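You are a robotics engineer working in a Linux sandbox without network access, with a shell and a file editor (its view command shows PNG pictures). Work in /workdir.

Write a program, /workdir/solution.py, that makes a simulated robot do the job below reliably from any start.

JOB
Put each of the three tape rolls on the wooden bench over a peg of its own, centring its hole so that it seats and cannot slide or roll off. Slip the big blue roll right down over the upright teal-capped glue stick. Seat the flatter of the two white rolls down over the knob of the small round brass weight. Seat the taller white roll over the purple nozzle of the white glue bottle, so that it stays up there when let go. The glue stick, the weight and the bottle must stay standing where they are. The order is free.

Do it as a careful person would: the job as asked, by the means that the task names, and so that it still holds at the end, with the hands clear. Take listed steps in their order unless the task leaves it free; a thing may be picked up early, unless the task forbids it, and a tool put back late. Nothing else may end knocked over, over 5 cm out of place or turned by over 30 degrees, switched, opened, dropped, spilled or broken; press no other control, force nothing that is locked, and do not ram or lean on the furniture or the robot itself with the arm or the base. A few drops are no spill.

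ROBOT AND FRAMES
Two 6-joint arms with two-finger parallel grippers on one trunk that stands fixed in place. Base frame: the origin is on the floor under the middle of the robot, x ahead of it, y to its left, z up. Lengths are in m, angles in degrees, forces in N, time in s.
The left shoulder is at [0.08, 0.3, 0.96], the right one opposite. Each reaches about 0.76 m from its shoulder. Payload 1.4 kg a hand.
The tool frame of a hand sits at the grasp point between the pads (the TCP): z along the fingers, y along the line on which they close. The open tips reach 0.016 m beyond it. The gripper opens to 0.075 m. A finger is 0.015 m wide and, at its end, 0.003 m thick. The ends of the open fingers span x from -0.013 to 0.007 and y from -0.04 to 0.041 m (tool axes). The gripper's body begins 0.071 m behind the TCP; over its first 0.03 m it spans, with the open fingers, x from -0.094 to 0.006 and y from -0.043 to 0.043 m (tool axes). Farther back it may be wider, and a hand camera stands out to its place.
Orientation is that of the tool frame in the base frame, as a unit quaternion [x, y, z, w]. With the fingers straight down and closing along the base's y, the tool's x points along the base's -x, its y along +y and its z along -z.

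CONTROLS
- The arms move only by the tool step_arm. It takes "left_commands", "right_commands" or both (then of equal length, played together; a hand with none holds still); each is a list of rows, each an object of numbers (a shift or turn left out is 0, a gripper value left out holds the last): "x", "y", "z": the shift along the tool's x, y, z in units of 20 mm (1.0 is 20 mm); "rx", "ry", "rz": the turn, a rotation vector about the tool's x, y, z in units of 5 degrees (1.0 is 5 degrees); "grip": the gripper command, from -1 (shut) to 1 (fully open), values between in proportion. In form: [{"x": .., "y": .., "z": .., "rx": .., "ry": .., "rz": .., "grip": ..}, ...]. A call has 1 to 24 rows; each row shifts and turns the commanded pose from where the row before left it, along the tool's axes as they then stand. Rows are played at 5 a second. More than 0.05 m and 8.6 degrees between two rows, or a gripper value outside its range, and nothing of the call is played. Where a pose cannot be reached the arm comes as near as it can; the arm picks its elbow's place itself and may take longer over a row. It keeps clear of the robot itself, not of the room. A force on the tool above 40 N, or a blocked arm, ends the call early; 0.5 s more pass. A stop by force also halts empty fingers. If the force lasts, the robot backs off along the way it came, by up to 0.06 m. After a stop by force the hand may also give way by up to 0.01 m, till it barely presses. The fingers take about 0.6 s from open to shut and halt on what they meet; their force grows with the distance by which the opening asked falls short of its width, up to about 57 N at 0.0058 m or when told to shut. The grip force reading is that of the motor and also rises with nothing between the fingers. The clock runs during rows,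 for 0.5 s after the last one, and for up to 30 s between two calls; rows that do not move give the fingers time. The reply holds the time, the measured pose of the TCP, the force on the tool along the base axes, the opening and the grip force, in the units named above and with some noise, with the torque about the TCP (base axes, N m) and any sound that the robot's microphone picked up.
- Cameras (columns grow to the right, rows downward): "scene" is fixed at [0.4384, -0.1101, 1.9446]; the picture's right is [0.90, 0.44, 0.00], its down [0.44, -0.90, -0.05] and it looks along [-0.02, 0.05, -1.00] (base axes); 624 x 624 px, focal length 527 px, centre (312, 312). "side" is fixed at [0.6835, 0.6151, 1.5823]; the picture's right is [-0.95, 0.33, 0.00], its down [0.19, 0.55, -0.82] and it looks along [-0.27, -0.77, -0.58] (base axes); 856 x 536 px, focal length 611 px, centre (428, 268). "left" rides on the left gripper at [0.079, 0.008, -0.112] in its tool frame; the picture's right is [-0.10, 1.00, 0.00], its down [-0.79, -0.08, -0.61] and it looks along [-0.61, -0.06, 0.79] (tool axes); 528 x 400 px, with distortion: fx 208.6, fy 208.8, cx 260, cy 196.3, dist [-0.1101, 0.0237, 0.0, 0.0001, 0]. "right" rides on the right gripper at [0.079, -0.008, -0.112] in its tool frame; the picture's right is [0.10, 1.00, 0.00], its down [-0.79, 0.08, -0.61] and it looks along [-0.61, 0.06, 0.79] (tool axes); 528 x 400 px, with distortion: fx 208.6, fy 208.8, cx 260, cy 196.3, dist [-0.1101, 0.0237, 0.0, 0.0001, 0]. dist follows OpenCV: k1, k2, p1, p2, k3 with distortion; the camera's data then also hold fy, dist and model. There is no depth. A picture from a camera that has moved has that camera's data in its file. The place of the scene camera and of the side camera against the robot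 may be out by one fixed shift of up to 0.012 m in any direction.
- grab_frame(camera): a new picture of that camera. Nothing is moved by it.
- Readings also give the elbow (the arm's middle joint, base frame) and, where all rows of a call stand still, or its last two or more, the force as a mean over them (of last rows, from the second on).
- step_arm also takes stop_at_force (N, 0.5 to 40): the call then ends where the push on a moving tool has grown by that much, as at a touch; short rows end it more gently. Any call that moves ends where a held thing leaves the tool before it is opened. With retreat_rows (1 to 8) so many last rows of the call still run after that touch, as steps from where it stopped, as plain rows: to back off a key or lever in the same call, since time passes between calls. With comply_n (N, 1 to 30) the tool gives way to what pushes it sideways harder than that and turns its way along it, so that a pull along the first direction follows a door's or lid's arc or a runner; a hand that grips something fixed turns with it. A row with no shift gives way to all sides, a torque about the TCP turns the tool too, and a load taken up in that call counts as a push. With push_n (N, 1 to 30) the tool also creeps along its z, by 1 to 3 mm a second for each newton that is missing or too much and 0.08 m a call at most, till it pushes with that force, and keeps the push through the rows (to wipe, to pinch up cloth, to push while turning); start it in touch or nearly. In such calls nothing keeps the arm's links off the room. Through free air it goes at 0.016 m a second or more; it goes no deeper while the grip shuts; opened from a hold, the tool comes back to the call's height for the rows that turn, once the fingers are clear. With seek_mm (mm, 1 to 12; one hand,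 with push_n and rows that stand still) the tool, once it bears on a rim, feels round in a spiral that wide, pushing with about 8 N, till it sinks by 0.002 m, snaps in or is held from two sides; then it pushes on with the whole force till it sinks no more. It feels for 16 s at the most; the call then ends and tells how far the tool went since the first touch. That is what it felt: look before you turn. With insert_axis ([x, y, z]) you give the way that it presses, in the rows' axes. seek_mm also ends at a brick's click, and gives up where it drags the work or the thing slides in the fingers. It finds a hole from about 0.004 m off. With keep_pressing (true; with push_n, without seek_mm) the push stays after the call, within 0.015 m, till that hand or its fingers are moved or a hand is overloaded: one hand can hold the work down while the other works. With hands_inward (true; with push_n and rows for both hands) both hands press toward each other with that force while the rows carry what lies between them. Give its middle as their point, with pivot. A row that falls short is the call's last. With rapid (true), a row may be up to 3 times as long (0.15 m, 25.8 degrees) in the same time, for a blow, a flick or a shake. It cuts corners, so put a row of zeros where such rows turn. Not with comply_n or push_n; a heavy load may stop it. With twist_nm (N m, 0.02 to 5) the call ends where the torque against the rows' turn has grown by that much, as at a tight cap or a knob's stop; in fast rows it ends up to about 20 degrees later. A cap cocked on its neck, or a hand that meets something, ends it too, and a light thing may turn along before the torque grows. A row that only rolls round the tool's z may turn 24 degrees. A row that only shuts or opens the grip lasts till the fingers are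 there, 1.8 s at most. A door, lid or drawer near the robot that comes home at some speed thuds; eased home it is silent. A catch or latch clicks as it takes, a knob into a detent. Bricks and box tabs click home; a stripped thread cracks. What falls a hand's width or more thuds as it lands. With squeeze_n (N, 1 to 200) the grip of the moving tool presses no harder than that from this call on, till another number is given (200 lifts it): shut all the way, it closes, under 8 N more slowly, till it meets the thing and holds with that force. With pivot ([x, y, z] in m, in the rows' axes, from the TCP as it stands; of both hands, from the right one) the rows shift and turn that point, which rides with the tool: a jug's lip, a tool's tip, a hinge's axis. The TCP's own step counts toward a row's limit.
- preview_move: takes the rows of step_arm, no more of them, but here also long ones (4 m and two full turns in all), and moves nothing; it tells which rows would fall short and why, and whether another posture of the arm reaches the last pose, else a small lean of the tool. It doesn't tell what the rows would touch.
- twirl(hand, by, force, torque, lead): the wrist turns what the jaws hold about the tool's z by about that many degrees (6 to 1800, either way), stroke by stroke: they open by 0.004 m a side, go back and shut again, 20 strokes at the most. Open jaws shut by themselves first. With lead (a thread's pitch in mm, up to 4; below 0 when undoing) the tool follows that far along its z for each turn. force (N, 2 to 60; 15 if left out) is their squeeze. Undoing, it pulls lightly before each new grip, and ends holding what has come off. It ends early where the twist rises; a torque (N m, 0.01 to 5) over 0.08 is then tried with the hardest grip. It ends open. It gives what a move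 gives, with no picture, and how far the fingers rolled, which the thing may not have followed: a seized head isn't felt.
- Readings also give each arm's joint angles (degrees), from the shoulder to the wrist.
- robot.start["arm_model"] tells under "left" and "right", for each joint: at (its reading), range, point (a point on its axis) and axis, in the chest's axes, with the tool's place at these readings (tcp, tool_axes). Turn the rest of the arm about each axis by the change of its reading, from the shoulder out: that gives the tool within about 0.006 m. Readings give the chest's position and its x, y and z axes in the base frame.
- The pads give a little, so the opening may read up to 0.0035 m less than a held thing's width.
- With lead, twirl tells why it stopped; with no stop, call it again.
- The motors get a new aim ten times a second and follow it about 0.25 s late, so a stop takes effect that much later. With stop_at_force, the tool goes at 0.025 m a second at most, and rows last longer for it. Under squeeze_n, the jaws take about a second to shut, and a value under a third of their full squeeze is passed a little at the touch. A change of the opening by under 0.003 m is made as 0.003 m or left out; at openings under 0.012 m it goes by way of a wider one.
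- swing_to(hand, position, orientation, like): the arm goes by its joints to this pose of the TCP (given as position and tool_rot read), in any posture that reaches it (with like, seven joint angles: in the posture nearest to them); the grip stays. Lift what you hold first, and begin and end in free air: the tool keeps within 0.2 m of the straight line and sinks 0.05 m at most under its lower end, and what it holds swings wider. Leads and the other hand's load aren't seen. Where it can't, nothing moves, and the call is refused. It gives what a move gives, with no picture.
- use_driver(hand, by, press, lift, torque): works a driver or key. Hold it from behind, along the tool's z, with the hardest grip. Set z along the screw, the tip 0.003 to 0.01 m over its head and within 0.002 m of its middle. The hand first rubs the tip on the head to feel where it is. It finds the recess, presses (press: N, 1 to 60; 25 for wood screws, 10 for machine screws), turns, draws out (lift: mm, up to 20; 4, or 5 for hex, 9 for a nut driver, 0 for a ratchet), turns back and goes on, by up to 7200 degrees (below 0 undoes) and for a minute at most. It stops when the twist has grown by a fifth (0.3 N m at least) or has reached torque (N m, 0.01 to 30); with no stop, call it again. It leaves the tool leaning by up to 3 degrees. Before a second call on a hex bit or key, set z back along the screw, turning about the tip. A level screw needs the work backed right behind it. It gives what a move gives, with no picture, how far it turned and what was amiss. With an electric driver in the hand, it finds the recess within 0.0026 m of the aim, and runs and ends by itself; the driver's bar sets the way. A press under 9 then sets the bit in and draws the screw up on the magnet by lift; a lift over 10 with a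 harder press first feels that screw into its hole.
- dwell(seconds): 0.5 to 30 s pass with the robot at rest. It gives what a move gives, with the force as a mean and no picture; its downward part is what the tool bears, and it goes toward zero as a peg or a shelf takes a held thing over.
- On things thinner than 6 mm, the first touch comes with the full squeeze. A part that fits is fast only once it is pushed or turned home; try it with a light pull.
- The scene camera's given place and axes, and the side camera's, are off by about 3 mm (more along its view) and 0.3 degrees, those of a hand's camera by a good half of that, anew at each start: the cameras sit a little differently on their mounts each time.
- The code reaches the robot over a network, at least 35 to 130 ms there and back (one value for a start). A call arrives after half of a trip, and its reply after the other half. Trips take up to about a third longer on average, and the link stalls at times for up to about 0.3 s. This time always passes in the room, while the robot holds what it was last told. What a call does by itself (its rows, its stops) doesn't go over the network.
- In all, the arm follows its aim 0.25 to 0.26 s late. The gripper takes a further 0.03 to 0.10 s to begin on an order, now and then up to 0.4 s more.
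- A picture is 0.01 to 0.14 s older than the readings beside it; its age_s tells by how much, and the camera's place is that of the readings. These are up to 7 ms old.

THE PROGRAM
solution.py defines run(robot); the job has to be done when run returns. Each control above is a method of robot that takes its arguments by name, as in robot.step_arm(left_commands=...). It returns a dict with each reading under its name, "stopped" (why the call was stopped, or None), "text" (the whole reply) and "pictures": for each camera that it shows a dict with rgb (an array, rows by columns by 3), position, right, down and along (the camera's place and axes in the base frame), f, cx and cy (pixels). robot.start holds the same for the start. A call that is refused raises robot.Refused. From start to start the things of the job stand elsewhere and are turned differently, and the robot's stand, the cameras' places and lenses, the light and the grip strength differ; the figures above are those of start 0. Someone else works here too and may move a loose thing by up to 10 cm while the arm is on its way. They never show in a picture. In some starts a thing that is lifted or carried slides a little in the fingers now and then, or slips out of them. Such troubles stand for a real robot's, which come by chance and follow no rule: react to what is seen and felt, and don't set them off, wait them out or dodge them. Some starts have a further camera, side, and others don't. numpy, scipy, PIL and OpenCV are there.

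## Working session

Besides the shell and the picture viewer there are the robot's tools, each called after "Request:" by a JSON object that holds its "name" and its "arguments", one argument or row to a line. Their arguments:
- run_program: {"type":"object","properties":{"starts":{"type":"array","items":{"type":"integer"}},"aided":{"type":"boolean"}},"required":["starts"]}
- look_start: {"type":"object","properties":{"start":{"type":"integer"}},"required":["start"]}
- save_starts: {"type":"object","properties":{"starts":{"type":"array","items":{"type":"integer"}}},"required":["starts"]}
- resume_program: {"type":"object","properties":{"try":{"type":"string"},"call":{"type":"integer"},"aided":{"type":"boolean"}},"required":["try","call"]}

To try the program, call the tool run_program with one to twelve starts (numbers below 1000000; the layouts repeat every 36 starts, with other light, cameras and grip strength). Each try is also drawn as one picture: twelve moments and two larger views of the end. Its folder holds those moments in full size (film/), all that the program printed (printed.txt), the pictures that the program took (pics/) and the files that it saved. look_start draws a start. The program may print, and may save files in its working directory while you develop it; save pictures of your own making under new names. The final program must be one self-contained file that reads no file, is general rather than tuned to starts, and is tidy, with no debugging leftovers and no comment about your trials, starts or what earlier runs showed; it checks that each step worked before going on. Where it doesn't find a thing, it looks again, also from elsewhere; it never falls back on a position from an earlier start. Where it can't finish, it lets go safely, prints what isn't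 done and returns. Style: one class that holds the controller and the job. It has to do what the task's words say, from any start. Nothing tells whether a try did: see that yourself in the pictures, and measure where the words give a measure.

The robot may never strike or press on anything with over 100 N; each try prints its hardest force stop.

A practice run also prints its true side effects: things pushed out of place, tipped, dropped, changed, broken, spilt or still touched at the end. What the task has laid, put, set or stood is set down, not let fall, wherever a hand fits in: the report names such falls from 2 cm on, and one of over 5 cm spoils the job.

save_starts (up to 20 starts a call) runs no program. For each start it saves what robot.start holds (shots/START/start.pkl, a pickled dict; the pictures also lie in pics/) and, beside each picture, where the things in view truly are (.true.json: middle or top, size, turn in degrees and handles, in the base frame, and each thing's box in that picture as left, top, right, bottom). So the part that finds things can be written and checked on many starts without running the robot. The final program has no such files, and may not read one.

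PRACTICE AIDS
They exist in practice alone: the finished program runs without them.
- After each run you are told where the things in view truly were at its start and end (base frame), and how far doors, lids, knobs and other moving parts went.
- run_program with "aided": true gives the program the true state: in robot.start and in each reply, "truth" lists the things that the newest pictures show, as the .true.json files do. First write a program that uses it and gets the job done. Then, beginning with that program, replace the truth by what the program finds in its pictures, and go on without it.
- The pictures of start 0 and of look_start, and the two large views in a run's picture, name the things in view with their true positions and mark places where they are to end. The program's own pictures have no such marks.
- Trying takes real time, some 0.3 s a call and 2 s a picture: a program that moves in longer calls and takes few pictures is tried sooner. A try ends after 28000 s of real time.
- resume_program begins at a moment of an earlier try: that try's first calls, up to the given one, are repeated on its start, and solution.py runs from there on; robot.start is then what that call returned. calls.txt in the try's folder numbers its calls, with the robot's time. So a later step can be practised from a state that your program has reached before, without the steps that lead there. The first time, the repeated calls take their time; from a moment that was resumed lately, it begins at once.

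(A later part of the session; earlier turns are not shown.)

Request:
{"name": "run_program", "arguments": {
  "starts": [2016,2017,2018,2019,2020,2021,2022,2023,2024,2025,2026,2027]
}}

```text
start 2016: the program ran to its end; ended at 259 s after 124 calls; force stops 0; side effects: none; picture: runs/038_start2016/film.png
truly, at the start (base frame, m): masking tape middle [0.434, 0.201, 0.892], turned -97.0 degrees; glue stick middle [0.624, -0.039, 0.928], turned 58.0 degrees; narrow tape roll middle [0.475, -0.113, 0.886], turned 153.0 degrees; brass paper weight middle [0.602, -0.145, 0.902], turned 36.0 degrees; medium tape roll middle [0.424, -0.218, 0.892], turned -21.0 degrees; glue bottle middle [0.525, -0.321, 0.967], turned 108.0 degrees; light pad middle [0.61, 0.46, 0.888], turned -90.0 degrees; light pad key middle [0.52, 0.612, 0.897], slid to -0.0 (shut 0.0, open 0.002); right press bench drawer middle [0.608, 0.083, 0.741], slid to 0.0 (shut 0.0, open 0.385)
truly, at the end (base frame, m): masking tape middle [0.62, -0.032, 0.892], turned -151.0 degrees; glue stick middle [0.624, -0.039, 0.928], turned 58.0 degrees; narrow tape roll middle [0.603, -0.146, 0.907], turned 144.0 degrees; brass paper weight middle [0.602, -0.145, 0.902], turned 36.0 degrees; medium tape roll middle [0.524, -0.32, 1.042], turned -37.0 degrees; glue bottle middle [0.525, -0.321, 0.967], turned 107.0 degrees; light pad middle [0.61, 0.46, 0.888], turned -90.0 degrees; light pad key middle [0.52, 0.612, 0.897], slid to -0.0 (shut 0.0, open 0.002)
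truly, parts that move: light pad key slides from 0 (shut) to 2 (open) mm: -0 at the start, -0 to -0 on the way, -0 at the end; right press bench drawer slides from 0 (shut) to 385 (open) mm: 0 at the start, 0 to 0 on the way, 0 at the end; screw press platen slides from 0 (shut) to 60 (open) mm: 0 at the start, 0 to 0 on the way, 0 at the end; screw press bar turns from 0 (shut) to 200 (open) degrees: 0 at the start, 0 to 0 on the way, 0 at the end
Setback: the blue roll has left the fingers.

start 2017: the program ran to its end; ended at 197 s after 93 calls; force stops 0; side effects: none; picture: runs/038_start2017/film.png
truly, at the start (base frame, m): masking tape middle [0.584, 0.168, 0.892], turned -74.0 degrees; glue stick middle [0.503, 0.063, 0.928], turned 82.0 degrees; narrow tape roll middle [0.43, 0.001, 0.886], turned 130.0 degrees; brass paper weight middle [0.5, -0.088, 0.902], turned -64.0 degrees; medium tape roll middle [0.482, -0.198, 0.892], turned -46.0 degrees; glue bottle middle [0.659, -0.162, 0.967], turned -142.0 degrees; light pad middle [0.61, 0.51, 0.888], turned -90.0 degrees; right press bench drawer middle [0.608, 0.133, 0.741], slid to 0.0 (shut 0.0, open 0.385); light pad key middle [0.52, 0.662, 0.897], slid to -0.0 (shut 0.0, open 0.002)
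truly, at the end (base frame, m): masking tape middle [0.503, 0.07, 0.892], turned -86.0 degrees; glue stick middle [0.503, 0.063, 0.928], turned 82.0 degrees; narrow tape roll middle [0.5, -0.088, 0.907], turned 116.0 degrees; brass paper weight middle [0.5, -0.088, 0.902], turned -64.0 degrees; medium tape roll middle [0.659, -0.162, 1.042], turned -37.0 degrees; glue bottle middle [0.659, -0.162, 0.967], turned -142.0 degrees; light pad middle [0.61, 0.51, 0.888], turned -90.0 degrees
truly, parts that move: right press bench drawer slides from 0 (shut) to 385 (open) mm: 0 at the start, 0 to 0 on the way, 0 at the end; light pad key slides from 0 (shut) to 2 (open) mm: -0 at the start, -0 to -0 on the way, -0 at the end; screw press platen slides from 0 (shut) to 60 (open) mm: 0 at the start, 0 to 0 on the way, 0 at the end; screw press bar turns from 0 (shut) to 200 (open) degrees: 0 at the start, 0 to 0 on the way, 0 at the end

start 2018: the program ran to its end; ended at 192 s after 93 calls; force stops 0; side effects: none; picture: runs/038_start2018/film.png
truly, at the start (base frame, m): masking tape middle [0.537, 0.153, 0.892], turned -75.0 degrees; glue stick middle [0.487, 0.056, 0.928], turned -94.0 degrees; narrow tape roll middle [0.446, -0.127, 0.886], turned -170.0 degrees; brass paper weight middle [0.55, -0.05, 0.902], turned -94.0 degrees; medium tape roll middle [0.468, -0.229, 0.892], turned -132.0 degrees; glue bottle middle [0.494, -0.317, 0.967], turned 53.0 degrees; light pad middle [0.56, 0.46, 0.888], turned -90.0 degrees; light pad key middle [0.47, 0.612, 0.897], slid to -0.0 (shut 0.0, open 0.002); right press bench drawer middle [0.558, 0.083, 0.741], slid to 0.0 (shut 0.0, open 0.385)
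truly, at the end (base frame, m): masking tape middle [0.487, 0.063, 0.892], turned -77.0 degrees; glue stick middle [0.487, 0.056, 0.928], turned -94.0 degrees; narrow tape roll middle [0.55, -0.049, 0.907], turned -167.0 degrees; brass paper weight middle [0.55, -0.05, 0.902], turned -94.0 degrees; medium tape roll middle [0.494, -0.317, 1.042], turned -114.0 degrees; glue bottle middle [0.494, -0.317, 0.967], turned 53.0 degrees; light pad middle [0.56, 0.46, 0.888], turned -90.0 degrees
truly, parts that move: light pad key slides from 0 (shut) to 2 (open) mm: -0 at the start, -0 to -0 on the way, -0 at the end; right press bench drawer slides from 0 (shut) to 385 (open) mm: 0 at the start, 0 to 0 on the way, 0 at the end; screw press platen slides from 0 (shut) to 60 (open) mm: 0 at the start, 0 to 0 on the way, 0 at the end; screw press bar turns from 0 (shut) to 200 (open) degrees: 0 at the start, 0 to 0 on the way, 0 at the end

start 2019: the program ran to its end; ended at 220 s after 98 calls; force stops 0; side effects: none; picture: runs/038_start2019/film.png
truly, at the start (base frame, m): masking tape middle [0.507, 0.066, 0.892], turned -65.0 degrees; glue stick middle [0.623, -0.053, 0.928], turned 76.0 degrees; narrow tape roll middle [0.417, -0.116, 0.886], turned -8.0 degrees; brass paper weight middle [0.678, -0.137, 0.902], turned 133.0 degrees; medium tape roll middle [0.529, -0.27, 0.892], turned -42.0 degrees; glue bottle middle [0.503, -0.138, 0.967], turned -113.0 degrees; light pad middle [0.61, 0.46, 0.888], turned -90.0 degrees; light pad key middle [0.52, 0.612, 0.897], slid to -0.0 (shut 0.0, open 0.002); right press bench drawer middle [0.608, 0.083, 0.741], slid to 0.0 (shut 0.0, open 0.385)
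truly, at the end (base frame, m): masking tape middle [0.618, -0.049, 0.892], turned -89.0 degrees; glue stick middle [0.623, -0.053, 0.928], turned 76.0 degrees; narrow tape roll middle [0.679, -0.137, 0.907], turned -13.0 degrees; brass paper weight middle [0.678, -0.137, 0.902], turned 133.0 degrees; medium tape roll middle [0.502, -0.138, 1.042], turned -29.0 degrees; glue bottle middle [0.503, -0.138, 0.967], turned -113.0 degrees; light pad middle [0.61, 0.46, 0.888], turned -90.0 degrees; light pad key middle [0.52, 0.612, 0.897], slid to -0.0 (shut 0.0, open 0.002)
truly, parts that move: light pad key slides from 0 (shut) to 2 (open) mm: -0 at the start, -0 to -0 on the way, -0 at the end; right press bench drawer slides from 0 (shut) to 385 (open) mm: 0 at the start, 0 to 0 on the way, 0 at the end; screw press platen slides from 0 (shut) to 60 (open) mm: 0 at the start, 0 to 0 on the way, 0 at the end; screw press bar turns from 0 (shut) to 200 (open) degrees: 0 at the start, 0 to 0 on the way, 0 at the end

start 2020: the program ran to its end; ended at 209 s after 94 calls; force stops 0; side effects: none; picture: runs/038_start2020/film.png
truly, at the start (base frame, m): masking tape middle [0.601, 0.214, 0.892], turned 174.0 degrees; glue stick middle [0.512, 0.085, 0.928], turned -43.0 degrees; narrow tape roll middle [0.467, -0.041, 0.886], turned 60.0 degrees; brass paper weight middle [0.59, 0.099, 0.902], turned 58.0 degrees; medium tape roll middle [0.458, -0.283, 0.892], turned 30.0 degrees; glue bottle middle [0.562, -0.146, 0.967], turned -149.0 degrees; light pad middle [0.61, 0.51, 0.888], turned -90.0 degrees; right press bench drawer middle [0.608, 0.133, 0.741], slid to 0.0 (shut 0.0, open 0.385)
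truly, at the end (base frame, m): masking tape middle [0.501, 0.085, 0.892], turned 143.0 degrees; glue stick middle [0.512, 0.085, 0.928], turned -43.0 degrees; narrow tape roll middle [0.591, 0.098, 0.907], turned 99.0 degrees; brass paper weight middle [0.59, 0.099, 0.902], turned 58.0 degrees; medium tape roll middle [0.562, -0.146, 1.042], turned 45.0 degrees; glue bottle middle [0.562, -0.146, 0.967], turned -149.0 degrees; light pad middle [0.61, 0.51, 0.888], turned -90.0 degrees
truly, parts that move: right press bench drawer slides from 0 (shut) to 385 (open) mm: 0 at the start, 0 to 0 on the way, 0 at the end; screw press platen slides from 0 (shut) to 60 (open) mm: 0 at the start, 0 to 0 on the way, 0 at the end; screw press bar turns from 0 (shut) to 200 (open) degrees: 0 at the start, 0 to 0 on the way, 0 at the end

start 2021: the program ran to its end; ended at 201 s after 104 calls; force stops 0; side effects: none; picture: runs/038_start2021/film.png
truly, at the start (base frame, m): masking tape middle [0.547, 0.221, 0.892], turned -162.0 degrees; glue stick middle [0.65, 0.07, 0.928], turned 71.0 degrees; narrow tape roll middle [0.534, 0.043, 0.886], turned 154.0 degrees; brass paper weight middle [0.599, -0.046, 0.902], turned 81.0 degrees; medium tape roll middle [0.574, -0.13, 0.892], turned 15.0 degrees; glue bottle middle [0.589, -0.266, 0.967], turned 70.0 degrees; light pad middle [0.71, 0.51, 0.888], turned -90.0 degrees; right press bench drawer middle [0.708, 0.133, 0.741], slid to 0.0 (shut 0.0, open 0.385); light pad key middle [0.62, 0.662, 0.897], slid to -0.0 (shut 0.0, open 0.002)
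truly, at the end (base frame, m): masking tape middle [0.649, 0.076, 0.892], turned -172.0 degrees; glue stick middle [0.65, 0.07, 0.928], turned 71.0 degrees; narrow tape roll middle [0.599, -0.046, 0.907], turned 143.0 degrees; brass paper weight middle [0.599, -0.046, 0.902], turned 81.0 degrees; medium tape roll middle [0.589, -0.265, 1.042], turned 0.0 degrees; glue bottle middle [0.589, -0.266, 0.967], turned 70.0 degrees
truly, parts that move: right press bench drawer slides from 0 (shut) to 385 (open) mm: 0 at the start, 0 to 0 on the way, 0 at the end; light pad key slides from 0 (shut) to 2 (open) mm: -0 at the start, -0 to -0 on the way, -0 at the end; screw press platen slides from 0 (shut) to 60 (open) mm: 0 at the start, 0 to 0 on the way, 0 at the end; screw press bar turns from 0 (shut) to 200 (open) degrees: 0 at the start, 0 to 0 on the way, 0 at the end

start 2022: the program ran to its end; ended at 204 s after 103 calls; force stops 0; side effects: none; picture: runs/038_start2022/film.png
truly, at the start (base frame, m): masking tape middle [0.462, 0.076, 0.892], turned 55.0 degrees; glue stick middle [0.645, -0.026, 0.928], turned 3.0 degrees; narrow tape roll middle [0.49, -0.06, 0.886], turned -84.0 degrees; brass paper weight middle [0.616, -0.102, 0.902], turned 1.0 degrees; medium tape roll middle [0.506, -0.172, 0.892], turned -27.0 degrees; glue bottle middle [0.545, -0.323, 0.967], turned 68.0 degrees; light pad middle [0.61, 0.46, 0.888], turned -90.0 degrees; light pad key middle [0.52, 0.612, 0.897], slid to -0.0 (shut 0.0, open 0.002); right press bench drawer middle [0.608, 0.083, 0.741], slid to 0.0 (shut 0.0, open 0.385)
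truly, at the end (base frame, m): masking tape middle [0.647, -0.014, 0.892], turned 55.0 degrees; glue stick middle [0.645, -0.026, 0.928], turned 3.0 degrees; narrow tape roll middle [0.617, -0.101, 0.907], turned -93.0 degrees; brass paper weight middle [0.617, -0.102, 0.902], turned 1.0 degrees; medium tape roll middle [0.549, -0.322, 1.042], turned -42.0 degrees; glue bottle middle [0.545, -0.323, 0.967], turned 68.0 degrees; light pad middle [0.61, 0.46, 0.888], turned -90.0 degrees
truly, parts that move: light pad key slides from 0 (shut) to 2 (open) mm: -0 at the start, -0 to -0 on the way, -0 at the end; right press bench drawer slides from 0 (shut) to 385 (open) mm: 0 at the start, 0 to 0 on the way, 0 at the end; screw press platen slides from 0 (shut) to 60 (open) mm: 0 at the start, 0 to 0 on the way, 0 at the end; screw press bar turns from 0 (shut) to 200 (open) degrees: 0 at the start, 0 to 0 on the way, 0 at the end

start 2023: the program ran to its end; ended at 205 s after 98 calls; force stops 0; side effects: none; picture: runs/038_start2023/film.png
truly, at the start (base frame, m): masking tape middle [0.478, 0.219, 0.892], turned -54.0 degrees; glue stick middle [0.528, 0.035, 0.928], turned 61.0 degrees; narrow tape roll middle [0.499, -0.033, 0.886], turned -40.0 degrees; brass paper weight middle [0.646, -0.15, 0.902], turned -130.0 degrees; medium tape roll middle [0.408, -0.113, 0.892], turned 140.0 degrees; glue bottle middle [0.645, -0.252, 0.967], turned 26.0 degrees; light pad middle [0.61, 0.51, 0.888], turned -90.0 degrees; right press bench drawer middle [0.608, 0.133, 0.741], slid to 0.0 (shut 0.0, open 0.385); light pad key middle [0.52, 0.662, 0.897], slid to -0.0 (shut 0.0, open 0.002)
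truly, at the end (base frame, m): masking tape middle [0.523, 0.03, 0.892], turned -68.0 degrees; glue stick middle [0.528, 0.035, 0.928], turned 61.0 degrees; narrow tape roll middle [0.646, -0.15, 0.907], turned -67.0 degrees; brass paper weight middle [0.647, -0.15, 0.902], turned -130.0 degrees; medium tape roll middle [0.645, -0.252, 1.042], turned 116.0 degrees; glue bottle middle [0.645, -0.252, 0.967], turned 26.0 degrees; light pad middle [0.61, 0.51, 0.888], turned -90.0 degrees
truly, parts that move: right press bench drawer slides from 0 (shut) to 385 (open) mm: 0 at the start, 0 to 0 on the way, 0 at the end; light pad key slides from 0 (shut) to 2 (open) mm: -0 at the start, -0 to -0 on the way, -0 at the end; screw press platen slides from 0 (shut) to 60 (open) mm: 0 at the start, 0 to 0 on the way, 0 at the end; screw press bar turns from 0 (shut) to 200 (open) degrees: 0 at the start, 0 to 0 on the way, 0 at the end

start 2024: the program ran to its end; ended at 245 s after 108 calls; force stops 0; side effects: none; picture: runs/038_start2024/film.png
truly, at the start (base frame, m): masking tape middle [0.686, 0.238, 0.892], turned 136.0 degrees; glue stick middle [0.729, 0.054, 0.928], turned -180.0 degrees; narrow tape roll middle [0.552, -0.097, 0.886], turned -107.0 degrees; brass paper weight middle [0.743, -0.013, 0.902], turned 108.0 degrees; medium tape roll middle [0.542, -0.259, 0.892], turned 36.0 degrees; glue bottle middle [0.758, -0.222, 0.967], turned 125.0 degrees; light pad middle [0.71, 0.51, 0.888], turned -90.0 degrees; right press bench drawer middle [0.708, 0.133, 0.741], slid to 0.0 (shut 0.0, open 0.385); light pad key middle [0.62, 0.662, 0.897], slid to -0.0 (shut 0.0, open 0.002)
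truly, at the end (base frame, m): masking tape middle [0.715, 0.062, 0.892], turned 120.0 degrees; glue stick middle [0.729, 0.054, 0.928], turned -180.0 degrees; narrow tape roll middle [0.744, -0.013, 0.907], turned -106.0 degrees; brass paper weight middle [0.743, -0.013, 0.902], turned 108.0 degrees; medium tape roll middle [0.759, -0.221, 1.042], turned 59.0 degrees; glue bottle middle [0.758, -0.222, 0.967], turned 124.0 degrees
truly, parts that move: right press bench drawer slides from 0 (shut) to 385 (open) mm: 0 at the start, 0 to 0 on the way, 0 at the end; light pad key slides from 0 (shut) to 2 (open) mm: -0 at the start, -0 to -0 on the way, -0 at the end; screw press platen slides from 0 (shut) to 60 (open) mm: 0 at the start, 0 to 0 on the way, 0 at the end; screw press bar turns from 0 (shut) to 200 (open) degrees: 0 at the start, 0 to 0 on the way, 0 at the end

start 2025: the program ran to its end; ended at 212 s after 106 calls; force stops 0; side effects: none; picture: runs/038_start2025/film.png
truly, at the start (base frame, m): masking tape middle [0.501, 0.121, 0.892], turned 109.0 degrees; glue stick middle [0.627, 0.06, 0.928], turned -100.0 degrees; narrow tape roll middle [0.507, -0.013, 0.886], turned -32.0 degrees; brass paper weight middle [0.646, -0.091, 0.902], turned -5.0 degrees; medium tape roll middle [0.607, -0.184, 0.892], turned 79.0 degrees; glue bottle middle [0.643, -0.28, 0.967], turned 26.0 degrees; light pad middle [0.61, 0.51, 0.888], turned -90.0 degrees; right press bench drawer middle [0.608, 0.133, 0.741], slid to 0.0 (shut 0.0, open 0.385); light pad key middle [0.52, 0.662, 0.897], slid to -0.0 (shut 0.0, open 0.002)
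truly, at the end (base frame, m): masking tape middle [0.624, 0.056, 0.892], turned 103.0 degrees; glue stick middle [0.627, 0.06, 0.928], turned -100.0 degrees; narrow tape roll middle [0.646, -0.09, 0.907], turned -46.0 degrees; brass paper weight middle [0.647, -0.091, 0.902], turned -5.0 degrees; medium tape roll middle [0.643, -0.28, 1.042], turned 79.0 degrees; glue bottle middle [0.643, -0.28, 0.967], turned 26.0 degrees; light pad middle [0.61, 0.51, 0.888], turned -90.0 degrees
truly, parts that move: right press bench drawer slides from 0 (shut) to 385 (open) mm: 0 at the start, 0 to 0 on the way, 0 at the end; light pad key slides from 0 (shut) to 2 (open) mm: -0 at the start, -0 to -0 on the way, -0 at the end; screw press platen slides from 0 (shut) to 60 (open) mm: 0 at the start, 0 to 0 on the way, 0 at the end; screw press bar turns from 0 (shut) to 200 (open) degrees: 0 at the start, 0 to 0 on the way, 0 at the end

start 2026: the program ran to its end; ended at 201 s after 96 calls; force stops 0; side effects: none; picture: runs/038_start2026/film.png
truly, at the start (base frame, m): masking tape middle [0.4, 0.175, 0.892], turned 5.0 degrees; glue stick middle [0.612, 0.131, 0.928], turned -40.0 degrees; narrow tape roll middle [0.469, 0.036, 0.886], turned -147.0 degrees; brass paper weight middle [0.553, 0.008, 0.902], turned 107.0 degrees; medium tape roll middle [0.503, -0.142, 0.892], turned 109.0 degrees; glue bottle middle [0.599, -0.075, 0.967], turned 20.0 degrees; right press bench drawer middle [0.558, 0.183, 0.741], slid to 0.0 (shut 0.0, open 0.385); light pad middle [0.56, 0.56, 0.888], turned -90.0 degrees; light pad key middle [0.47, 0.712, 0.897], slid to -0.0 (shut 0.0, open 0.002); silicone release board middle [0.75, 0.255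, 0.88], turned 0.0 degrees
truly, at the end (base frame, m): masking tape middle [0.596, 0.132, 0.893], turned -22.0 degrees; glue stick middle [0.612, 0.131, 0.928], turned -40.0 degrees; narrow tape roll middle [0.554, 0.008, 0.907], turned -142.0 degrees; brass paper weight middle [0.553, 0.008, 0.902], turned 106.0 degrees; medium tape roll middle [0.598, -0.074, 1.042], turned 112.0 degrees; glue bottle middle [0.599, -0.075, 0.967], turned 20.0 degrees; light pad middle [0.56, 0.56, 0.888], turned -90.0 degrees
truly, parts that move: right press bench drawer slides from 0 (shut) to 385 (open) mm: 0 at the start, 0 to 0 on the way, 0 at the end; light pad key slides from 0 (shut) to 2 (open) mm: -0 at the start, -0 to -0 on the way, -0 at the end; screw press platen slides from 0 (shut) to 60 (open) mm: 0 at the start, 0 to 0 on the way, 0 at the end; screw press bar turns from 0 (shut) to 200 (open) degrees: 0 at the start, 0 to 0 on the way, 0 at the end

start 2027: the program ran to its end; ended at 207 s after 97 calls; force stops 0; side effects: none; picture: runs/038_start2027/film.png
truly, at the start (base frame, m): masking tape middle [0.517, 0.227, 0.892], turned 68.0 degrees; glue stick middle [0.651, 0.095, 0.928], turned -76.0 degrees; narrow tape roll middle [0.477, 0.038, 0.886], turned -87.0 degrees; brass paper weight middle [0.61, -0.017, 0.902], turned -173.0 degrees; medium tape roll middle [0.445, -0.104, 0.892], turned 119.0 degrees; glue bottle middle [0.626, -0.177, 0.967], turned 117.0 degrees; light pad middle [0.61, 0.51, 0.888], turned -90.0 degrees; right press bench drawer middle [0.608, 0.133, 0.741], slid to 0.0 (shut 0.0, open 0.385); light pad key middle [0.52, 0.662, 0.897], slid to -0.0 (shut 0.0, open 0.002)
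truly, at the end (base frame, m): masking tape middle [0.641, 0.094, 0.893], turned 37.0 degrees; glue stick middle [0.651, 0.095, 0.928], turned -76.0 degrees; narrow tape roll middle [0.611, -0.018, 0.907], turned -100.0 degrees; brass paper weight middle [0.61, -0.017, 0.902], turned -173.0 degrees; medium tape roll middle [0.626, -0.177, 1.042], turned 104.0 degrees; glue bottle middle [0.626, -0.177, 0.967], turned 117.0 degrees; light pad middle [0.61, 0.51, 0.888], turned -90.0 degrees
truly, parts that move: right press bench drawer slides from 0 (shut) to 385 (open) mm: 0 at the start, 0 to 0 on the way, 0 at the end; light pad key slides from 0 (shut) to 2 (open) mm: -0 at the start, -0 to -0 on the way, -0 at the end; screw press platen slides from 0 (shut) to 60 (open) mm: 0 at the start, 0 to 0 on the way, 0 at the end; screw press bar turns from 0 (shut) to 200 (open) degrees: 0 at the start, 0 to 0 on the way, 0 at the end
```

Request:
{"name": "run_program", "arguments": {
  "starts": [2028,2029,2030,2031,2032,2033,2034,2035,2036,2037,2038,2039]
}}

```text
start 2028: the program ran to its end; ended at 194 s after 103 calls; force stops 0; side effects: none; picture: runs/039_start2028/film.png
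truly, at the start (base frame, m): masking tape middle [0.528, 0.142, 0.892], turned 161.0 degrees; glue stick middle [0.55, 0.031, 0.928], turned 33.0 degrees; narrow tape roll middle [0.489, -0.051, 0.886], turned -115.0 degrees; brass paper weight middle [0.661, -0.242, 0.902], turned -23.0 degrees; medium tape roll middle [0.479, -0.204, 0.892], turned -165.0 degrees; glue bottle middle [0.668, -0.155, 0.967], turned 149.0 degrees; light pad middle [0.61, 0.41, 0.888], turned -90.0 degrees; light pad key middle [0.52, 0.562, 0.897], slid to -0.0 (shut 0.0, open 0.002); right press bench drawer middle [0.608, 0.033, 0.741], slid to 0.0 (shut 0.0, open 0.385)
truly, at the end (base frame, m): masking tape middle [0.55, 0.037, 0.892], turned 153.0 degrees; glue stick middle [0.55, 0.031, 0.928], turned 33.0 degrees; narrow tape roll middle [0.661, -0.241, 0.907], turned -117.0 degrees; brass paper weight middle [0.661, -0.242, 0.902], turned -23.0 degrees; medium tape roll middle [0.668, -0.156, 1.042], turned -155.0 degrees; glue bottle middle [0.668, -0.155, 0.967], turned 149.0 degrees; light pad middle [0.61, 0.41, 0.888], turned -90.0 degrees; light pad key middle [0.52, 0.562, 0.897], slid to -0.0 (shut 0.0, open 0.002)
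truly, parts that move: light pad key slides from 0 (shut) to 2 (open) mm: -0 at the start, -0 to -0 on the way, -0 at the end; right press bench drawer slides from 0 (shut) to 385 (open) mm: 0 at the start, 0 to 0 on the way, 0 at the end; screw press platen slides from 0 (shut) to 60 (open) mm: 0 at the start, 0 to 0 on the way, 0 at the end; screw press bar turns from 0 (shut) to 200 (open) degrees: 0 at the start, 0 to 0 on the way, 0 at the end

start 2029: the program ran to its end; ended at 201 s after 98 calls; force stops 0; side effects: none; picture: runs/039_start2029/film.png
truly, at the start (base frame, m): masking tape middle [0.551, 0.228, 0.892], turned -25.0 degrees; glue stick middle [0.516, 0.112, 0.928], turned 36.0 degrees; narrow tape roll middle [0.417, 0.029, 0.886], turned -81.0 degrees; brass paper weight middle [0.575, -0.064, 0.902], turned -39.0 degrees; medium tape roll middle [0.429, -0.076, 0.892], turned -44.0 degrees; glue bottle middle [0.554, -0.286, 0.967], turned 74.0 degrees; light pad middle [0.61, 0.51, 0.888], turned -90.0 degrees; right press bench drawer middle [0.608, 0.133, 0.741], slid to 0.0 (shut 0.0, open 0.385)
truly, at the end (base frame, m): masking tape middle [0.518, 0.12, 0.892], turned -47.0 degrees; glue stick middle [0.516, 0.112, 0.928], turned 36.0 degrees; narrow tape roll middle [0.572, -0.065, 0.907], turned -100.0 degrees; brass paper weight middle [0.575, -0.064, 0.902], turned -39.0 degrees; medium tape roll middle [0.556, -0.285, 1.042], turned -73.0 degrees; glue bottle middle [0.554, -0.286, 0.967], turned 74.0 degrees; light pad middle [0.61, 0.51, 0.888], turned -90.0 degrees
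truly, parts that move: right press bench drawer slides from 0 (shut) to 385 (open) mm: 0 at the start, 0 to 0 on the way, 0 at the end; light pad key slides from 0 (shut) to 2 (open) mm: -0 at the start, -0 to -0 on the way, -0 at the end; screw press platen slides from 0 (shut) to 60 (open) mm: 0 at the start, 0 to 0 on the way, 0 at the end; screw press bar turns from 0 (shut) to 200 (open) degrees: 0 at the start, 0 to 0 on the way, 0 at the end

start 2030: the program ran to its end; ended at 227 s after 111 calls; force stops 0; side effects: none; picture: runs/039_start2030/film.png
truly, at the start (base frame, m): masking tape middle [0.47, 0.116, 0.892], turned -83.0 degrees; glue stick middle [0.546, 0.009, 0.928], turned 100.0 degrees; narrow tape roll middle [0.404, -0.023, 0.886], turned -17.0 degrees; brass paper weight middle [0.524, -0.114, 0.902], turned -136.0 degrees; medium tape roll middle [0.408, -0.128, 0.892], turned -54.0 degrees; glue bottle middle [0.55, -0.273, 0.967], turned 119.0 degrees; light pad middle [0.56, 0.46, 0.888], turned -90.0 degrees; light pad key middle [0.47, 0.612, 0.897], slid to -0.0 (shut 0.0, open 0.002); right press bench drawer middle [0.558, 0.083, 0.741], slid to 0.0 (shut 0.0, open 0.385)
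truly, at the end (base frame, m): masking tape middle [0.546, 0.017, 0.892], turned -46.0 degrees; glue stick middle [0.546, 0.009, 0.928], turned 100.0 degrees; narrow tape roll middle [0.526, -0.115, 0.907], turned -34.0 degrees; brass paper weight middle [0.524, -0.114, 0.902], turned -136.0 degrees; medium tape roll middle [0.552, -0.272, 1.042], turned -76.0 degrees; glue bottle middle [0.55, -0.273, 0.967], turned 119.0 degrees; light pad middle [0.56, 0.46, 0.888], turned -90.0 degrees
truly, parts that move: light pad key slides from 0 (shut) to 2 (open) mm: -0 at the start, -0 to -0 on the way, -0 at the end; right press bench drawer slides from 0 (shut) to 385 (open) mm: 0 at the start, 0 to 0 on the way, 0 at the end; screw press platen slides from 0 (shut) to 60 (open) mm: 0 at the start, 0 to 0 on the way, 0 at the end; screw press bar turns from 0 (shut) to 200 (open) degrees: 0 at the start, 0 to 0 on the way, 0 at the end
Setback: the blue roll has left the fingers.

start 2031: the program ran to its end; ended at 230 s after 114 calls; force stops 0; side effects: none; picture: runs/039_start2031/film.png
truly, at the start (base frame, m): masking tape middle [0.501, 0.143, 0.892], turned 120.0 degrees; glue stick middle [0.659, 0.072, 0.928], turned 114.0 degrees; narrow tape roll middle [0.44, -0.018, 0.886], turned 176.0 degrees; brass paper weight middle [0.68, -0.134, 0.902], turned 31.0 degrees; medium tape roll middle [0.526, -0.176, 0.892], turned 82.0 degrees; glue bottle middle [0.531, -0.083, 0.967], turned 129.0 degrees; light pad middle [0.61, 0.51, 0.888], turned -90.0 degrees; right press bench drawer middle [0.608, 0.133, 0.741], slid to 0.0 (shut 0.0, open 0.385)
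truly, at the end (base frame, m): masking tape middle [0.647, 0.071, 0.892], turned 97.0 degrees; glue stick middle [0.659, 0.072, 0.928], turned 114.0 degrees; narrow tape roll middle [0.672, -0.136, 0.907], turned 155.0 degrees; brass paper weight middle [0.676, -0.135, 0.902], turned 30.0 degrees; medium tape roll middle [0.531, -0.082, 1.042], turned 71.0 degrees; glue bottle middle [0.531, -0.083, 0.967], turned 129.0 degrees; light pad middle [0.61, 0.51, 0.888], turned -90.0 degrees
truly, parts that move: right press bench drawer slides from 0 (shut) to 385 (open) mm: 0 at the start, 0 to 0 on the way, 0 at the end; screw press platen slides from 0 (shut) to 60 (open) mm: 0 at the start, 0 to 0 on the way, 0 at the end; screw press bar turns from 0 (shut) to 200 (open) degrees: 0 at the start, 0 to 0 on the way, 0 at the end
Setback: the flat roll is not to be seen.

start 2032: the program ran to its end; ended at 202 s after 102 calls; force stops 0; side effects: none; picture: runs/039_start2032/film.png
truly, at the start (base frame, m): masking tape middle [0.543, 0.222, 0.892], turned 26.0 degrees; glue stick middle [0.604, 0.033, 0.928], turned -94.0 degrees; narrow tape roll middle [0.435, 0.014, 0.886], turned -146.0 degrees; brass paper weight middle [0.577, -0.173, 0.902], turned 135.0 degrees; medium tape roll middle [0.49, -0.077, 0.892], turned 62.0 degrees; glue bottle middle [0.588, -0.288, 0.967], turned 60.0 degrees; light pad middle [0.61, 0.51, 0.888], turned -90.0 degrees; right press bench drawer middle [0.608, 0.133, 0.741], slid to 0.0 (shut 0.0, open 0.385)
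truly, at the end (base frame, m): masking tape middle [0.603, 0.039, 0.892], turned 25.0 degrees; glue stick middle [0.604, 0.033, 0.928], turned -94.0 degrees; narrow tape roll middle [0.577, -0.173, 0.907], turned -175.0 degrees; brass paper weight middle [0.577, -0.173, 0.902], turned 135.0 degrees; medium tape roll middle [0.588, -0.288, 1.042], turned 36.0 degrees; glue bottle middle [0.588, -0.288, 0.967], turned 60.0 degrees; light pad middle [0.61, 0.51, 0.888], turned -90.0 degrees
truly, parts that move: right press bench drawer slides from 0 (shut) to 385 (open) mm: 0 at the start, 0 to 0 on the way, 0 at the end; light pad key slides from 0 (shut) to 2 (open) mm: -0 at the start, -0 to -0 on the way, -0 at the end; screw press platen slides from 0 (shut) to 60 (open) mm: 0 at the start, 0 to 0 on the way, 0 at the end; screw press bar turns from 0 (shut) to 200 (open) degrees: 0 at the start, 0 to 0 on the way, 0 at the end

start 2033: the program ran to its end; ended at 200 s after 93 calls; force stops 0; side effects: none; picture: runs/039_start2033/film.png
truly, at the start (base frame, m): masking tape middle [0.547, 0.167, 0.892], turned 98.0 degrees; glue stick middle [0.572, -0.013, 0.928], turned -157.0 degrees; narrow tape roll middle [0.48, -0.081, 0.886], turned 83.0 degrees; brass paper weight middle [0.493, 0.053, 0.902], turned 168.0 degrees; medium tape roll middle [0.499, -0.218, 0.892], turned -117.0 degrees; glue bottle middle [0.627, -0.205, 0.967], turned 176.0 degrees; light pad middle [0.61, 0.51, 0.888], turned -90.0 degrees; right press bench drawer middle [0.608, 0.133, 0.741], slid to 0.0 (shut 0.0, open 0.385); light pad key middle [0.52, 0.662, 0.897], slid to -0.0 (shut 0.0, open 0.002)
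truly, at the end (base frame, m): masking tape middle [0.566, -0.016, 0.892], turned 88.0 degrees; glue stick middle [0.572, -0.013, 0.928], turned -157.0 degrees; narrow tape roll middle [0.493, 0.053, 0.907], turned 94.0 degrees; brass paper weight middle [0.493, 0.053, 0.902], turned 168.0 degrees; medium tape roll middle [0.627, -0.205, 1.042], turned -119.0 degrees; glue bottle middle [0.627, -0.205, 0.967], turned 176.0 degrees; light pad middle [0.61, 0.51, 0.888], turned -90.0 degrees
truly, parts that move: right press bench drawer slides from 0 (shut) to 385 (open) mm: 0 at the start, 0 to 0 on the way, 0 at the end; light pad key slides from 0 (shut) to 2 (open) mm: -0 at the start, -0 to -0 on the way, -0 at the end; screw press platen slides from 0 (shut) to 60 (open) mm: 0 at the start, 0 to 0 on the way, 0 at the end; screw press bar turns from 0 (shut) to 200 (open) degrees: 0 at the start, 0 to 0 on the way, 0 at the end

start 2034: the program ran to its end; ended at 187 s after 97 calls; force stops 0; side effects: none; picture: runs/039_start2034/film.png
truly, at the start (base frame, m): masking tape middle [0.496, 0.248, 0.892], turned 151.0 degrees; glue stick middle [0.565, 0.12, 0.928], turned -129.0 degrees; narrow tape roll middle [0.45, -0.022, 0.886], turned 11.0 degrees; brass paper weight middle [0.573, -0.02, 0.902], turned -16.0 degrees; medium tape roll middle [0.425, -0.138, 0.892], turned 85.0 degrees; glue bottle middle [0.658, -0.149, 0.967], turned 128.0 degrees; light pad middle [0.61, 0.51, 0.888], turned -90.0 degrees; right press bench drawer middle [0.608, 0.133, 0.741], slid to 0.0 (shut 0.0, open 0.385); light pad key middle [0.52, 0.662, 0.897], slid to -0.0 (shut 0.0, open 0.002)
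truly, at the end (base frame, m): masking tape middle [0.562, 0.115, 0.892], turned 136.0 degrees; glue stick middle [0.565, 0.12, 0.928], turned -129.0 degrees; narrow tape roll middle [0.573, -0.02, 0.907], turned 4.0 degrees; brass paper weight middle [0.573, -0.02, 0.902], turned -16.0 degrees; medium tape roll middle [0.659, -0.148, 1.042], turned 55.0 degrees; glue bottle middle [0.658, -0.149, 0.967], turned 128.0 degrees; light pad middle [0.61, 0.51, 0.888], turned -90.0 degrees
truly, parts that move: right press bench drawer slides from 0 (shut) to 385 (open) mm: 0 at the start, 0 to 0 on the way, 0 at the end; light pad key slides from 0 (shut) to 2 (open) mm: -0 at the start, -0 to -0 on the way, -0 at the end; screw press platen slides from 0 (shut) to 60 (open) mm: 0 at the start, 0 to 0 on the way, 0 at the end; screw press bar turns from 0 (shut) to 200 (open) degrees: 0 at the start, 0 to 0 on the way, 0 at the end

start 2035: the program ran to its end; ended at 277 s after 136 calls; force stops 0; side effects: none; picture: runs/039_start2035/film.png
truly, at the start (base frame, m): masking tape middle [0.504, 0.221, 0.892], turned -77.0 degrees; glue stick middle [0.609, 0.197, 0.928], turned -165.0 degrees; narrow tape roll middle [0.541, 0.096, 0.886], turned 114.0 degrees; brass paper weight middle [0.63, -0.042, 0.902], turned 137.0 degrees; medium tape roll middle [0.49, -0.159, 0.892], turned -89.0 degrees; glue bottle middle [0.593, -0.13, 0.967], turned -9.0 degrees; right press bench drawer middle [0.558, 0.183, 0.741], slid to 0.0 (shut 0.0, open 0.385); light pad middle [0.56, 0.56, 0.888], turned -90.0 degrees; silicone release board middle [0.75, 0.255, 0.88], turned 0.0 degrees
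truly, at the end (base frame, m): masking tape middle [0.613, 0.202, 0.893], turned -84.0 degrees; glue stick middle [0.609, 0.197, 0.928], turned -165.0 degrees; narrow tape roll middle [0.629, -0.04, 0.907], turned 116.0 degrees; brass paper weight middle [0.629, -0.041, 0.902], turned 138.0 degrees; medium tape roll middle [0.592, -0.131, 1.042], turned -90.0 degrees; glue bottle middle [0.593, -0.13, 0.967], turned -9.0 degrees; light pad middle [0.56, 0.56, 0.888], turned -90.0 degrees
truly, parts that move: right press bench drawer slides from 0 (shut) to 385 (open) mm: 0 at the start, 0 to 0 on the way, 0 at the end; screw press platen slides from 0 (shut) to 60 (open) mm: 0 at the start, 0 to 0 on the way, 0 at the end; screw press bar turns from 0 (shut) to 200 (open) degrees: 0 at the start, 0 to 0 on the way, 0 at the end
Setback: the weight can't be reached with this grasp.

start 2036: the program ran to its end; ended at 184 s after 95 calls; force stops 0; side effects: none; picture: runs/039_start2036/film.png
truly, at the start (base frame, m): masking tape middle [0.558, 0.241, 0.892], turned -27.0 degrees; glue stick middle [0.439, 0.101, 0.928], turned 31.0 degrees; narrow tape roll middle [0.383, 0.006, 0.886], turned -30.0 degrees; brass paper weight middle [0.591, -0.086, 0.902], turned -179.0 degrees; medium tape roll middle [0.383, -0.199, 0.892], turned -96.0 degrees; glue bottle middle [0.518, -0.291, 0.967], turned 174.0 degrees; light pad middle [0.56, 0.51, 0.888], turned -90.0 degrees; right press bench drawer middle [0.558, 0.133, 0.741], slid to 0.0 (shut 0.0, open 0.385)
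truly, at the end (base frame, m): masking tape middle [0.436, 0.099, 0.892], turned -38.0 degrees; glue stick middle [0.439, 0.101, 0.928], turned 31.0 degrees; narrow tape roll middle [0.591, -0.086, 0.907], turned -52.0 degrees; brass paper weight middle [0.591, -0.086, 0.902], turned -179.0 degrees; medium tape roll middle [0.521, -0.29, 1.042], turned -113.0 degrees; glue bottle middle [0.518, -0.291, 0.967], turned 174.0 degrees; light pad middle [0.56, 0.51, 0.888], turned -90.0 degrees
truly, parts that move: right press bench drawer slides from 0 (shut) to 385 (open) mm: 0 at the start, 0 to 0 on the way, 0 at the end; screw press platen slides from 0 (shut) to 60 (open) mm: 0 at the start, 0 to 0 on the way, 0 at the end; screw press bar turns from 0 (shut) to 200 (open) degrees: 0 at the start, 0 to 0 on the way, 0 at the end

start 2037: the program ran to its end; ended at 187 s after 93 calls; force stops 0; side effects: none; picture: runs/039_start2037/film.png
truly, at the start (base frame, m): masking tape middle [0.542, 0.271, 0.892], turned 22.0 degrees; glue stick middle [0.579, 0.164, 0.928], turned 121.0 degrees; narrow tape roll middle [0.399, 0.101, 0.886], turned -23.0 degrees; brass paper weight middle [0.436, 0.008, 0.902], turned -142.0 degrees; medium tape roll middle [0.375, -0.143, 0.892], turned -110.0 degrees; glue bottle middle [0.547, 0.006, 0.967], turned -153.0 degrees; right press bench drawer middle [0.558, 0.183, 0.741], slid to 0.0 (shut 0.0, open 0.385); light pad middle [0.56, 0.56, 0.888], turned -90.0 degrees; silicone release board middle [0.75, 0.255, 0.88], turned 0.0 degrees
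truly, at the end (base frame, m): masking tape middle [0.573, 0.16, 0.892], turned 10.0 degrees; glue stick middle [0.579, 0.164, 0.928], turned 121.0 degrees; narrow tape roll middle [0.437, 0.008, 0.907], turned -20.0 degrees; brass paper weight middle [0.436, 0.008, 0.902], turned -142.0 degrees; medium tape roll middle [0.546, 0.005, 1.042], turned -97.0 degrees; glue bottle middle [0.547, 0.006, 0.967], turned -153.0 degrees; light pad middle [0.56, 0.56, 0.888], turned -90.0 degrees
truly, parts that move: right press bench drawer slides from 0 (shut) to 385 (open) mm: 0 at the start, 0 to 0 on the way, 0 at the end; screw press platen slides from 0 (shut) to 60 (open) mm: 0 at the start, 0 to 0 on the way, 0 at the end; screw press bar turns from 0 (shut) to 200 (open) degrees: 0 at the start, 0 to 0 on the way, 0 at the end

start 2038: the program ran to its end; ended at 225 s after 113 calls; force stops 0; side effects: none; picture: runs/039_start2038/film.png
truly, at the start (base frame, m): masking tape middle [0.585, 0.191, 0.892], turned -176.0 degrees; glue stick middle [0.546, 0.074, 0.928], turned 88.0 degrees; narrow tape roll middle [0.417, -0.068, 0.886], turned 41.0 degrees; brass paper weight middle [0.649, 0.036, 0.902], turned -28.0 degrees; medium tape roll middle [0.507, -0.139, 0.892], turned -84.0 degrees; glue bottle middle [0.585, -0.175, 0.967], turned 158.0 degrees; light pad middle [0.61, 0.51, 0.888], turned -90.0 degrees; right press bench drawer middle [0.608, 0.133, 0.741], slid to 0.0 (shut 0.0, open 0.385); light pad key middle [0.52, 0.662, 0.897], slid to -0.0 (shut 0.0, open 0.002)
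truly, at the end (base frame, m): masking tape middle [0.545, 0.074, 0.892], turned 166.0 degrees; glue stick middle [0.546, 0.074, 0.928], turned 88.0 degrees; narrow tape roll middle [0.65, 0.037, 0.907], turned 37.0 degrees; brass paper weight middle [0.65, 0.037, 0.902], turned -28.0 degrees; medium tape roll middle [0.584, -0.176, 1.042], turned -91.0 degrees; glue bottle middle [0.585, -0.175, 0.967], turned 158.0 degrees; light pad middle [0.61, 0.51, 0.888], turned -90.0 degrees
truly, parts that move: right press bench drawer slides from 0 (shut) to 385 (open) mm: 0 at the start, 0 to 0 on the way, 0 at the end; light pad key slides from 0 (shut) to 2 (open) mm: -0 at the start, -0 to -0 on the way, -0 at the end; screw press platen slides from 0 (shut) to 60 (open) mm: 0 at the start, 0 to 0 on the way, 0 at the end; screw press bar turns from 0 (shut) to 200 (open) degrees: 0 at the start, 0 to 0 on the way, 0 at the end

start 2039: the program ran to its end; ended at 229 s after 116 calls; force stops 0; side effects: none; picture: runs/039_start2039/film.png
truly, at the start (base frame, m): masking tape middle [0.508, 0.142, 0.892], turned -123.0 degrees; glue stick middle [0.649, 0.044, 0.928], turned 117.0 degrees; narrow tape roll middle [0.423, 0.0, 0.886], turned -135.0 degrees; brass paper weight middle [0.663, -0.042, 0.902], turned -92.0 degrees; medium tape roll middle [0.54, -0.248, 0.892], turned -133.0 degrees; glue bottle middle [0.509, -0.09, 0.967], turned 129.0 degrees; light pad middle [0.61, 0.51, 0.888], turned -90.0 degrees; right press bench drawer middle [0.608, 0.133, 0.741], slid to 0.0 (shut 0.0, open 0.385); light pad key middle [0.52, 0.662, 0.897], slid to -0.0 (shut 0.0, open 0.002)
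truly, at the end (base frame, m): masking tape middle [0.639, 0.053, 0.892], turned -109.0 degrees; glue stick middle [0.649, 0.044, 0.928], turned 117.0 degrees; narrow tape roll middle [0.665, -0.043, 0.907], turned -129.0 degrees; brass paper weight middle [0.665, -0.041, 0.902], turned -92.0 degrees; medium tape roll middle [0.509, -0.09, 1.042], turned -114.0 degrees; glue bottle middle [0.509, -0.09, 0.967], turned 129.0 degrees; light pad middle [0.61, 0.51, 0.888], turned -90.0 degrees
truly, parts that move: right press bench drawer slides from 0 (shut) to 385 (open) mm: 0 at the start, 0 to 0 on the way, 0 at the end; light pad key slides from 0 (shut) to 2 (open) mm: -0 at the start, -0 to -0 on the way, -0 at the end; screw press platen slides from 0 (shut) to 60 (open) mm: 0 at the start, 0 to 0 on the way, 0 at the end; screw press bar turns from 0 (shut) to 200 (open) degrees: 0 at the start, 0 to 0 on the way, 0 at the end
```

View /workdir/runs/038_start2024/film.png

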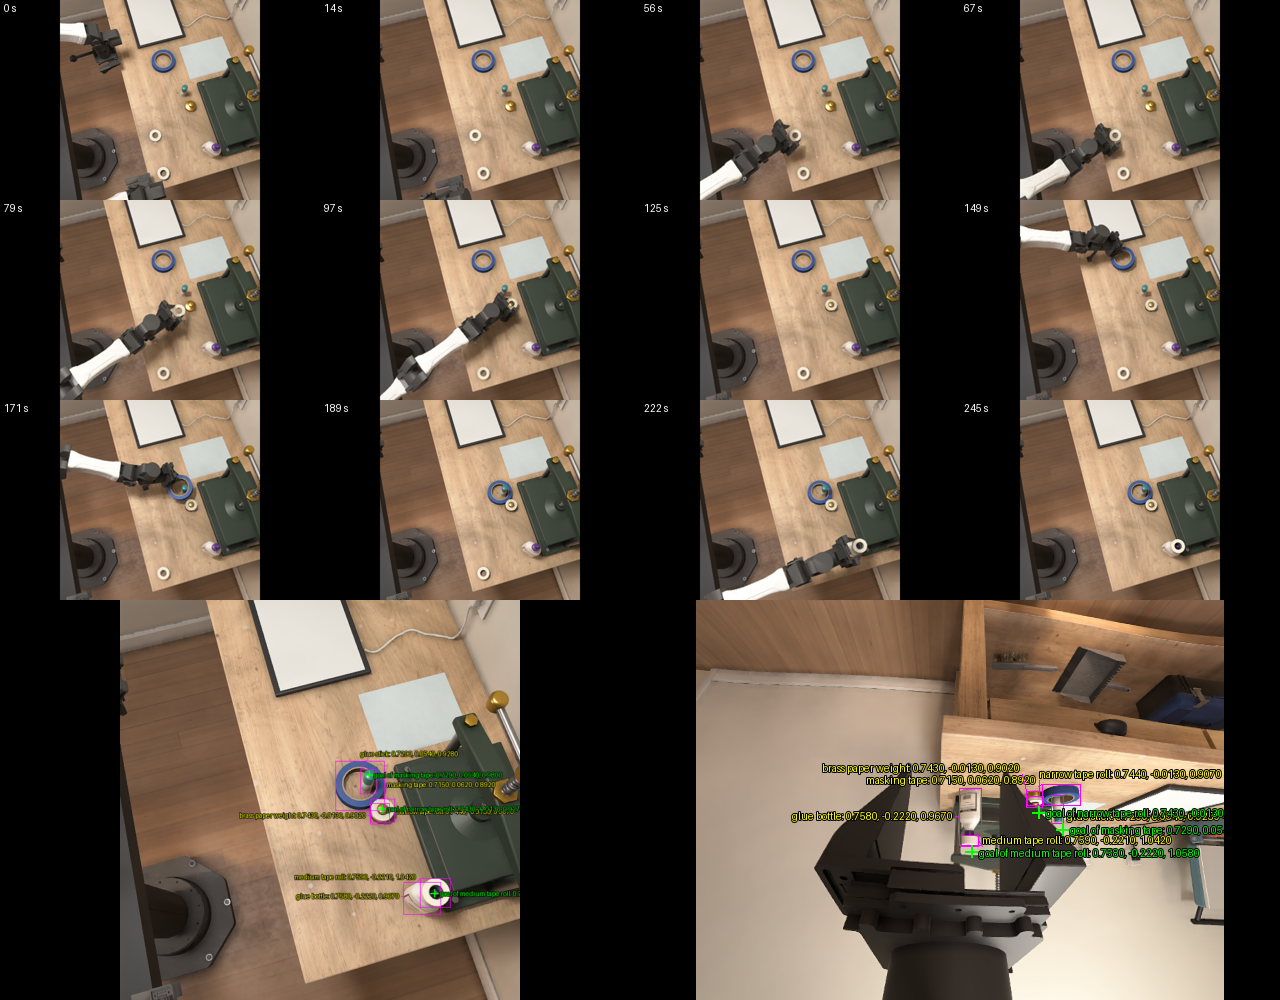

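```bash
cd /workdir && for s in 2031 2035; do ls runs/039_start$s/pics/*.png | xargs -n1 basename | sed 's/.png//' | tr '\n' ' '; echo; done
```

```text
000_left 000_right 000_scene 000_side 001_scene 008_left 009_right 010_scene 015_left 017_left 020_left 025_left 026_scene 028_left 031_left 034_left 043_left 049_scene 053_right 055_right 058_right 063_right 064_scene 066_right 069_right 071_right 079_right 082_scene 086_right 088_right 090_right 091_scene 092_side 093_left 094_right 098_scene 101_right 104_right 106_right 111_right 112_scene 116_right 117_scene 119_right 122_right 136_right 140_scene 
000_left 000_right 000_scene 000_side 001_scene 008_left 009_right 010_scene 014_left 017_left 019_left 025_left 026_scene 028_left 031_left 035_left 045_left 050_scene 054_left 056_left 058_left 063_left 064_scene 066_left 069_left 072_left 074_scene 075_side 076_left 078_scene 079_left 081_left 084_left 088_left 091_scene 094_left 097_left 099_left 103_left 104_scene 106_left 108_left 112_left 123_left 127_scene 130_right 132_right 135_right 139_right 140_scene 142_right 144_right 150_right 156_right 159_scene 
```

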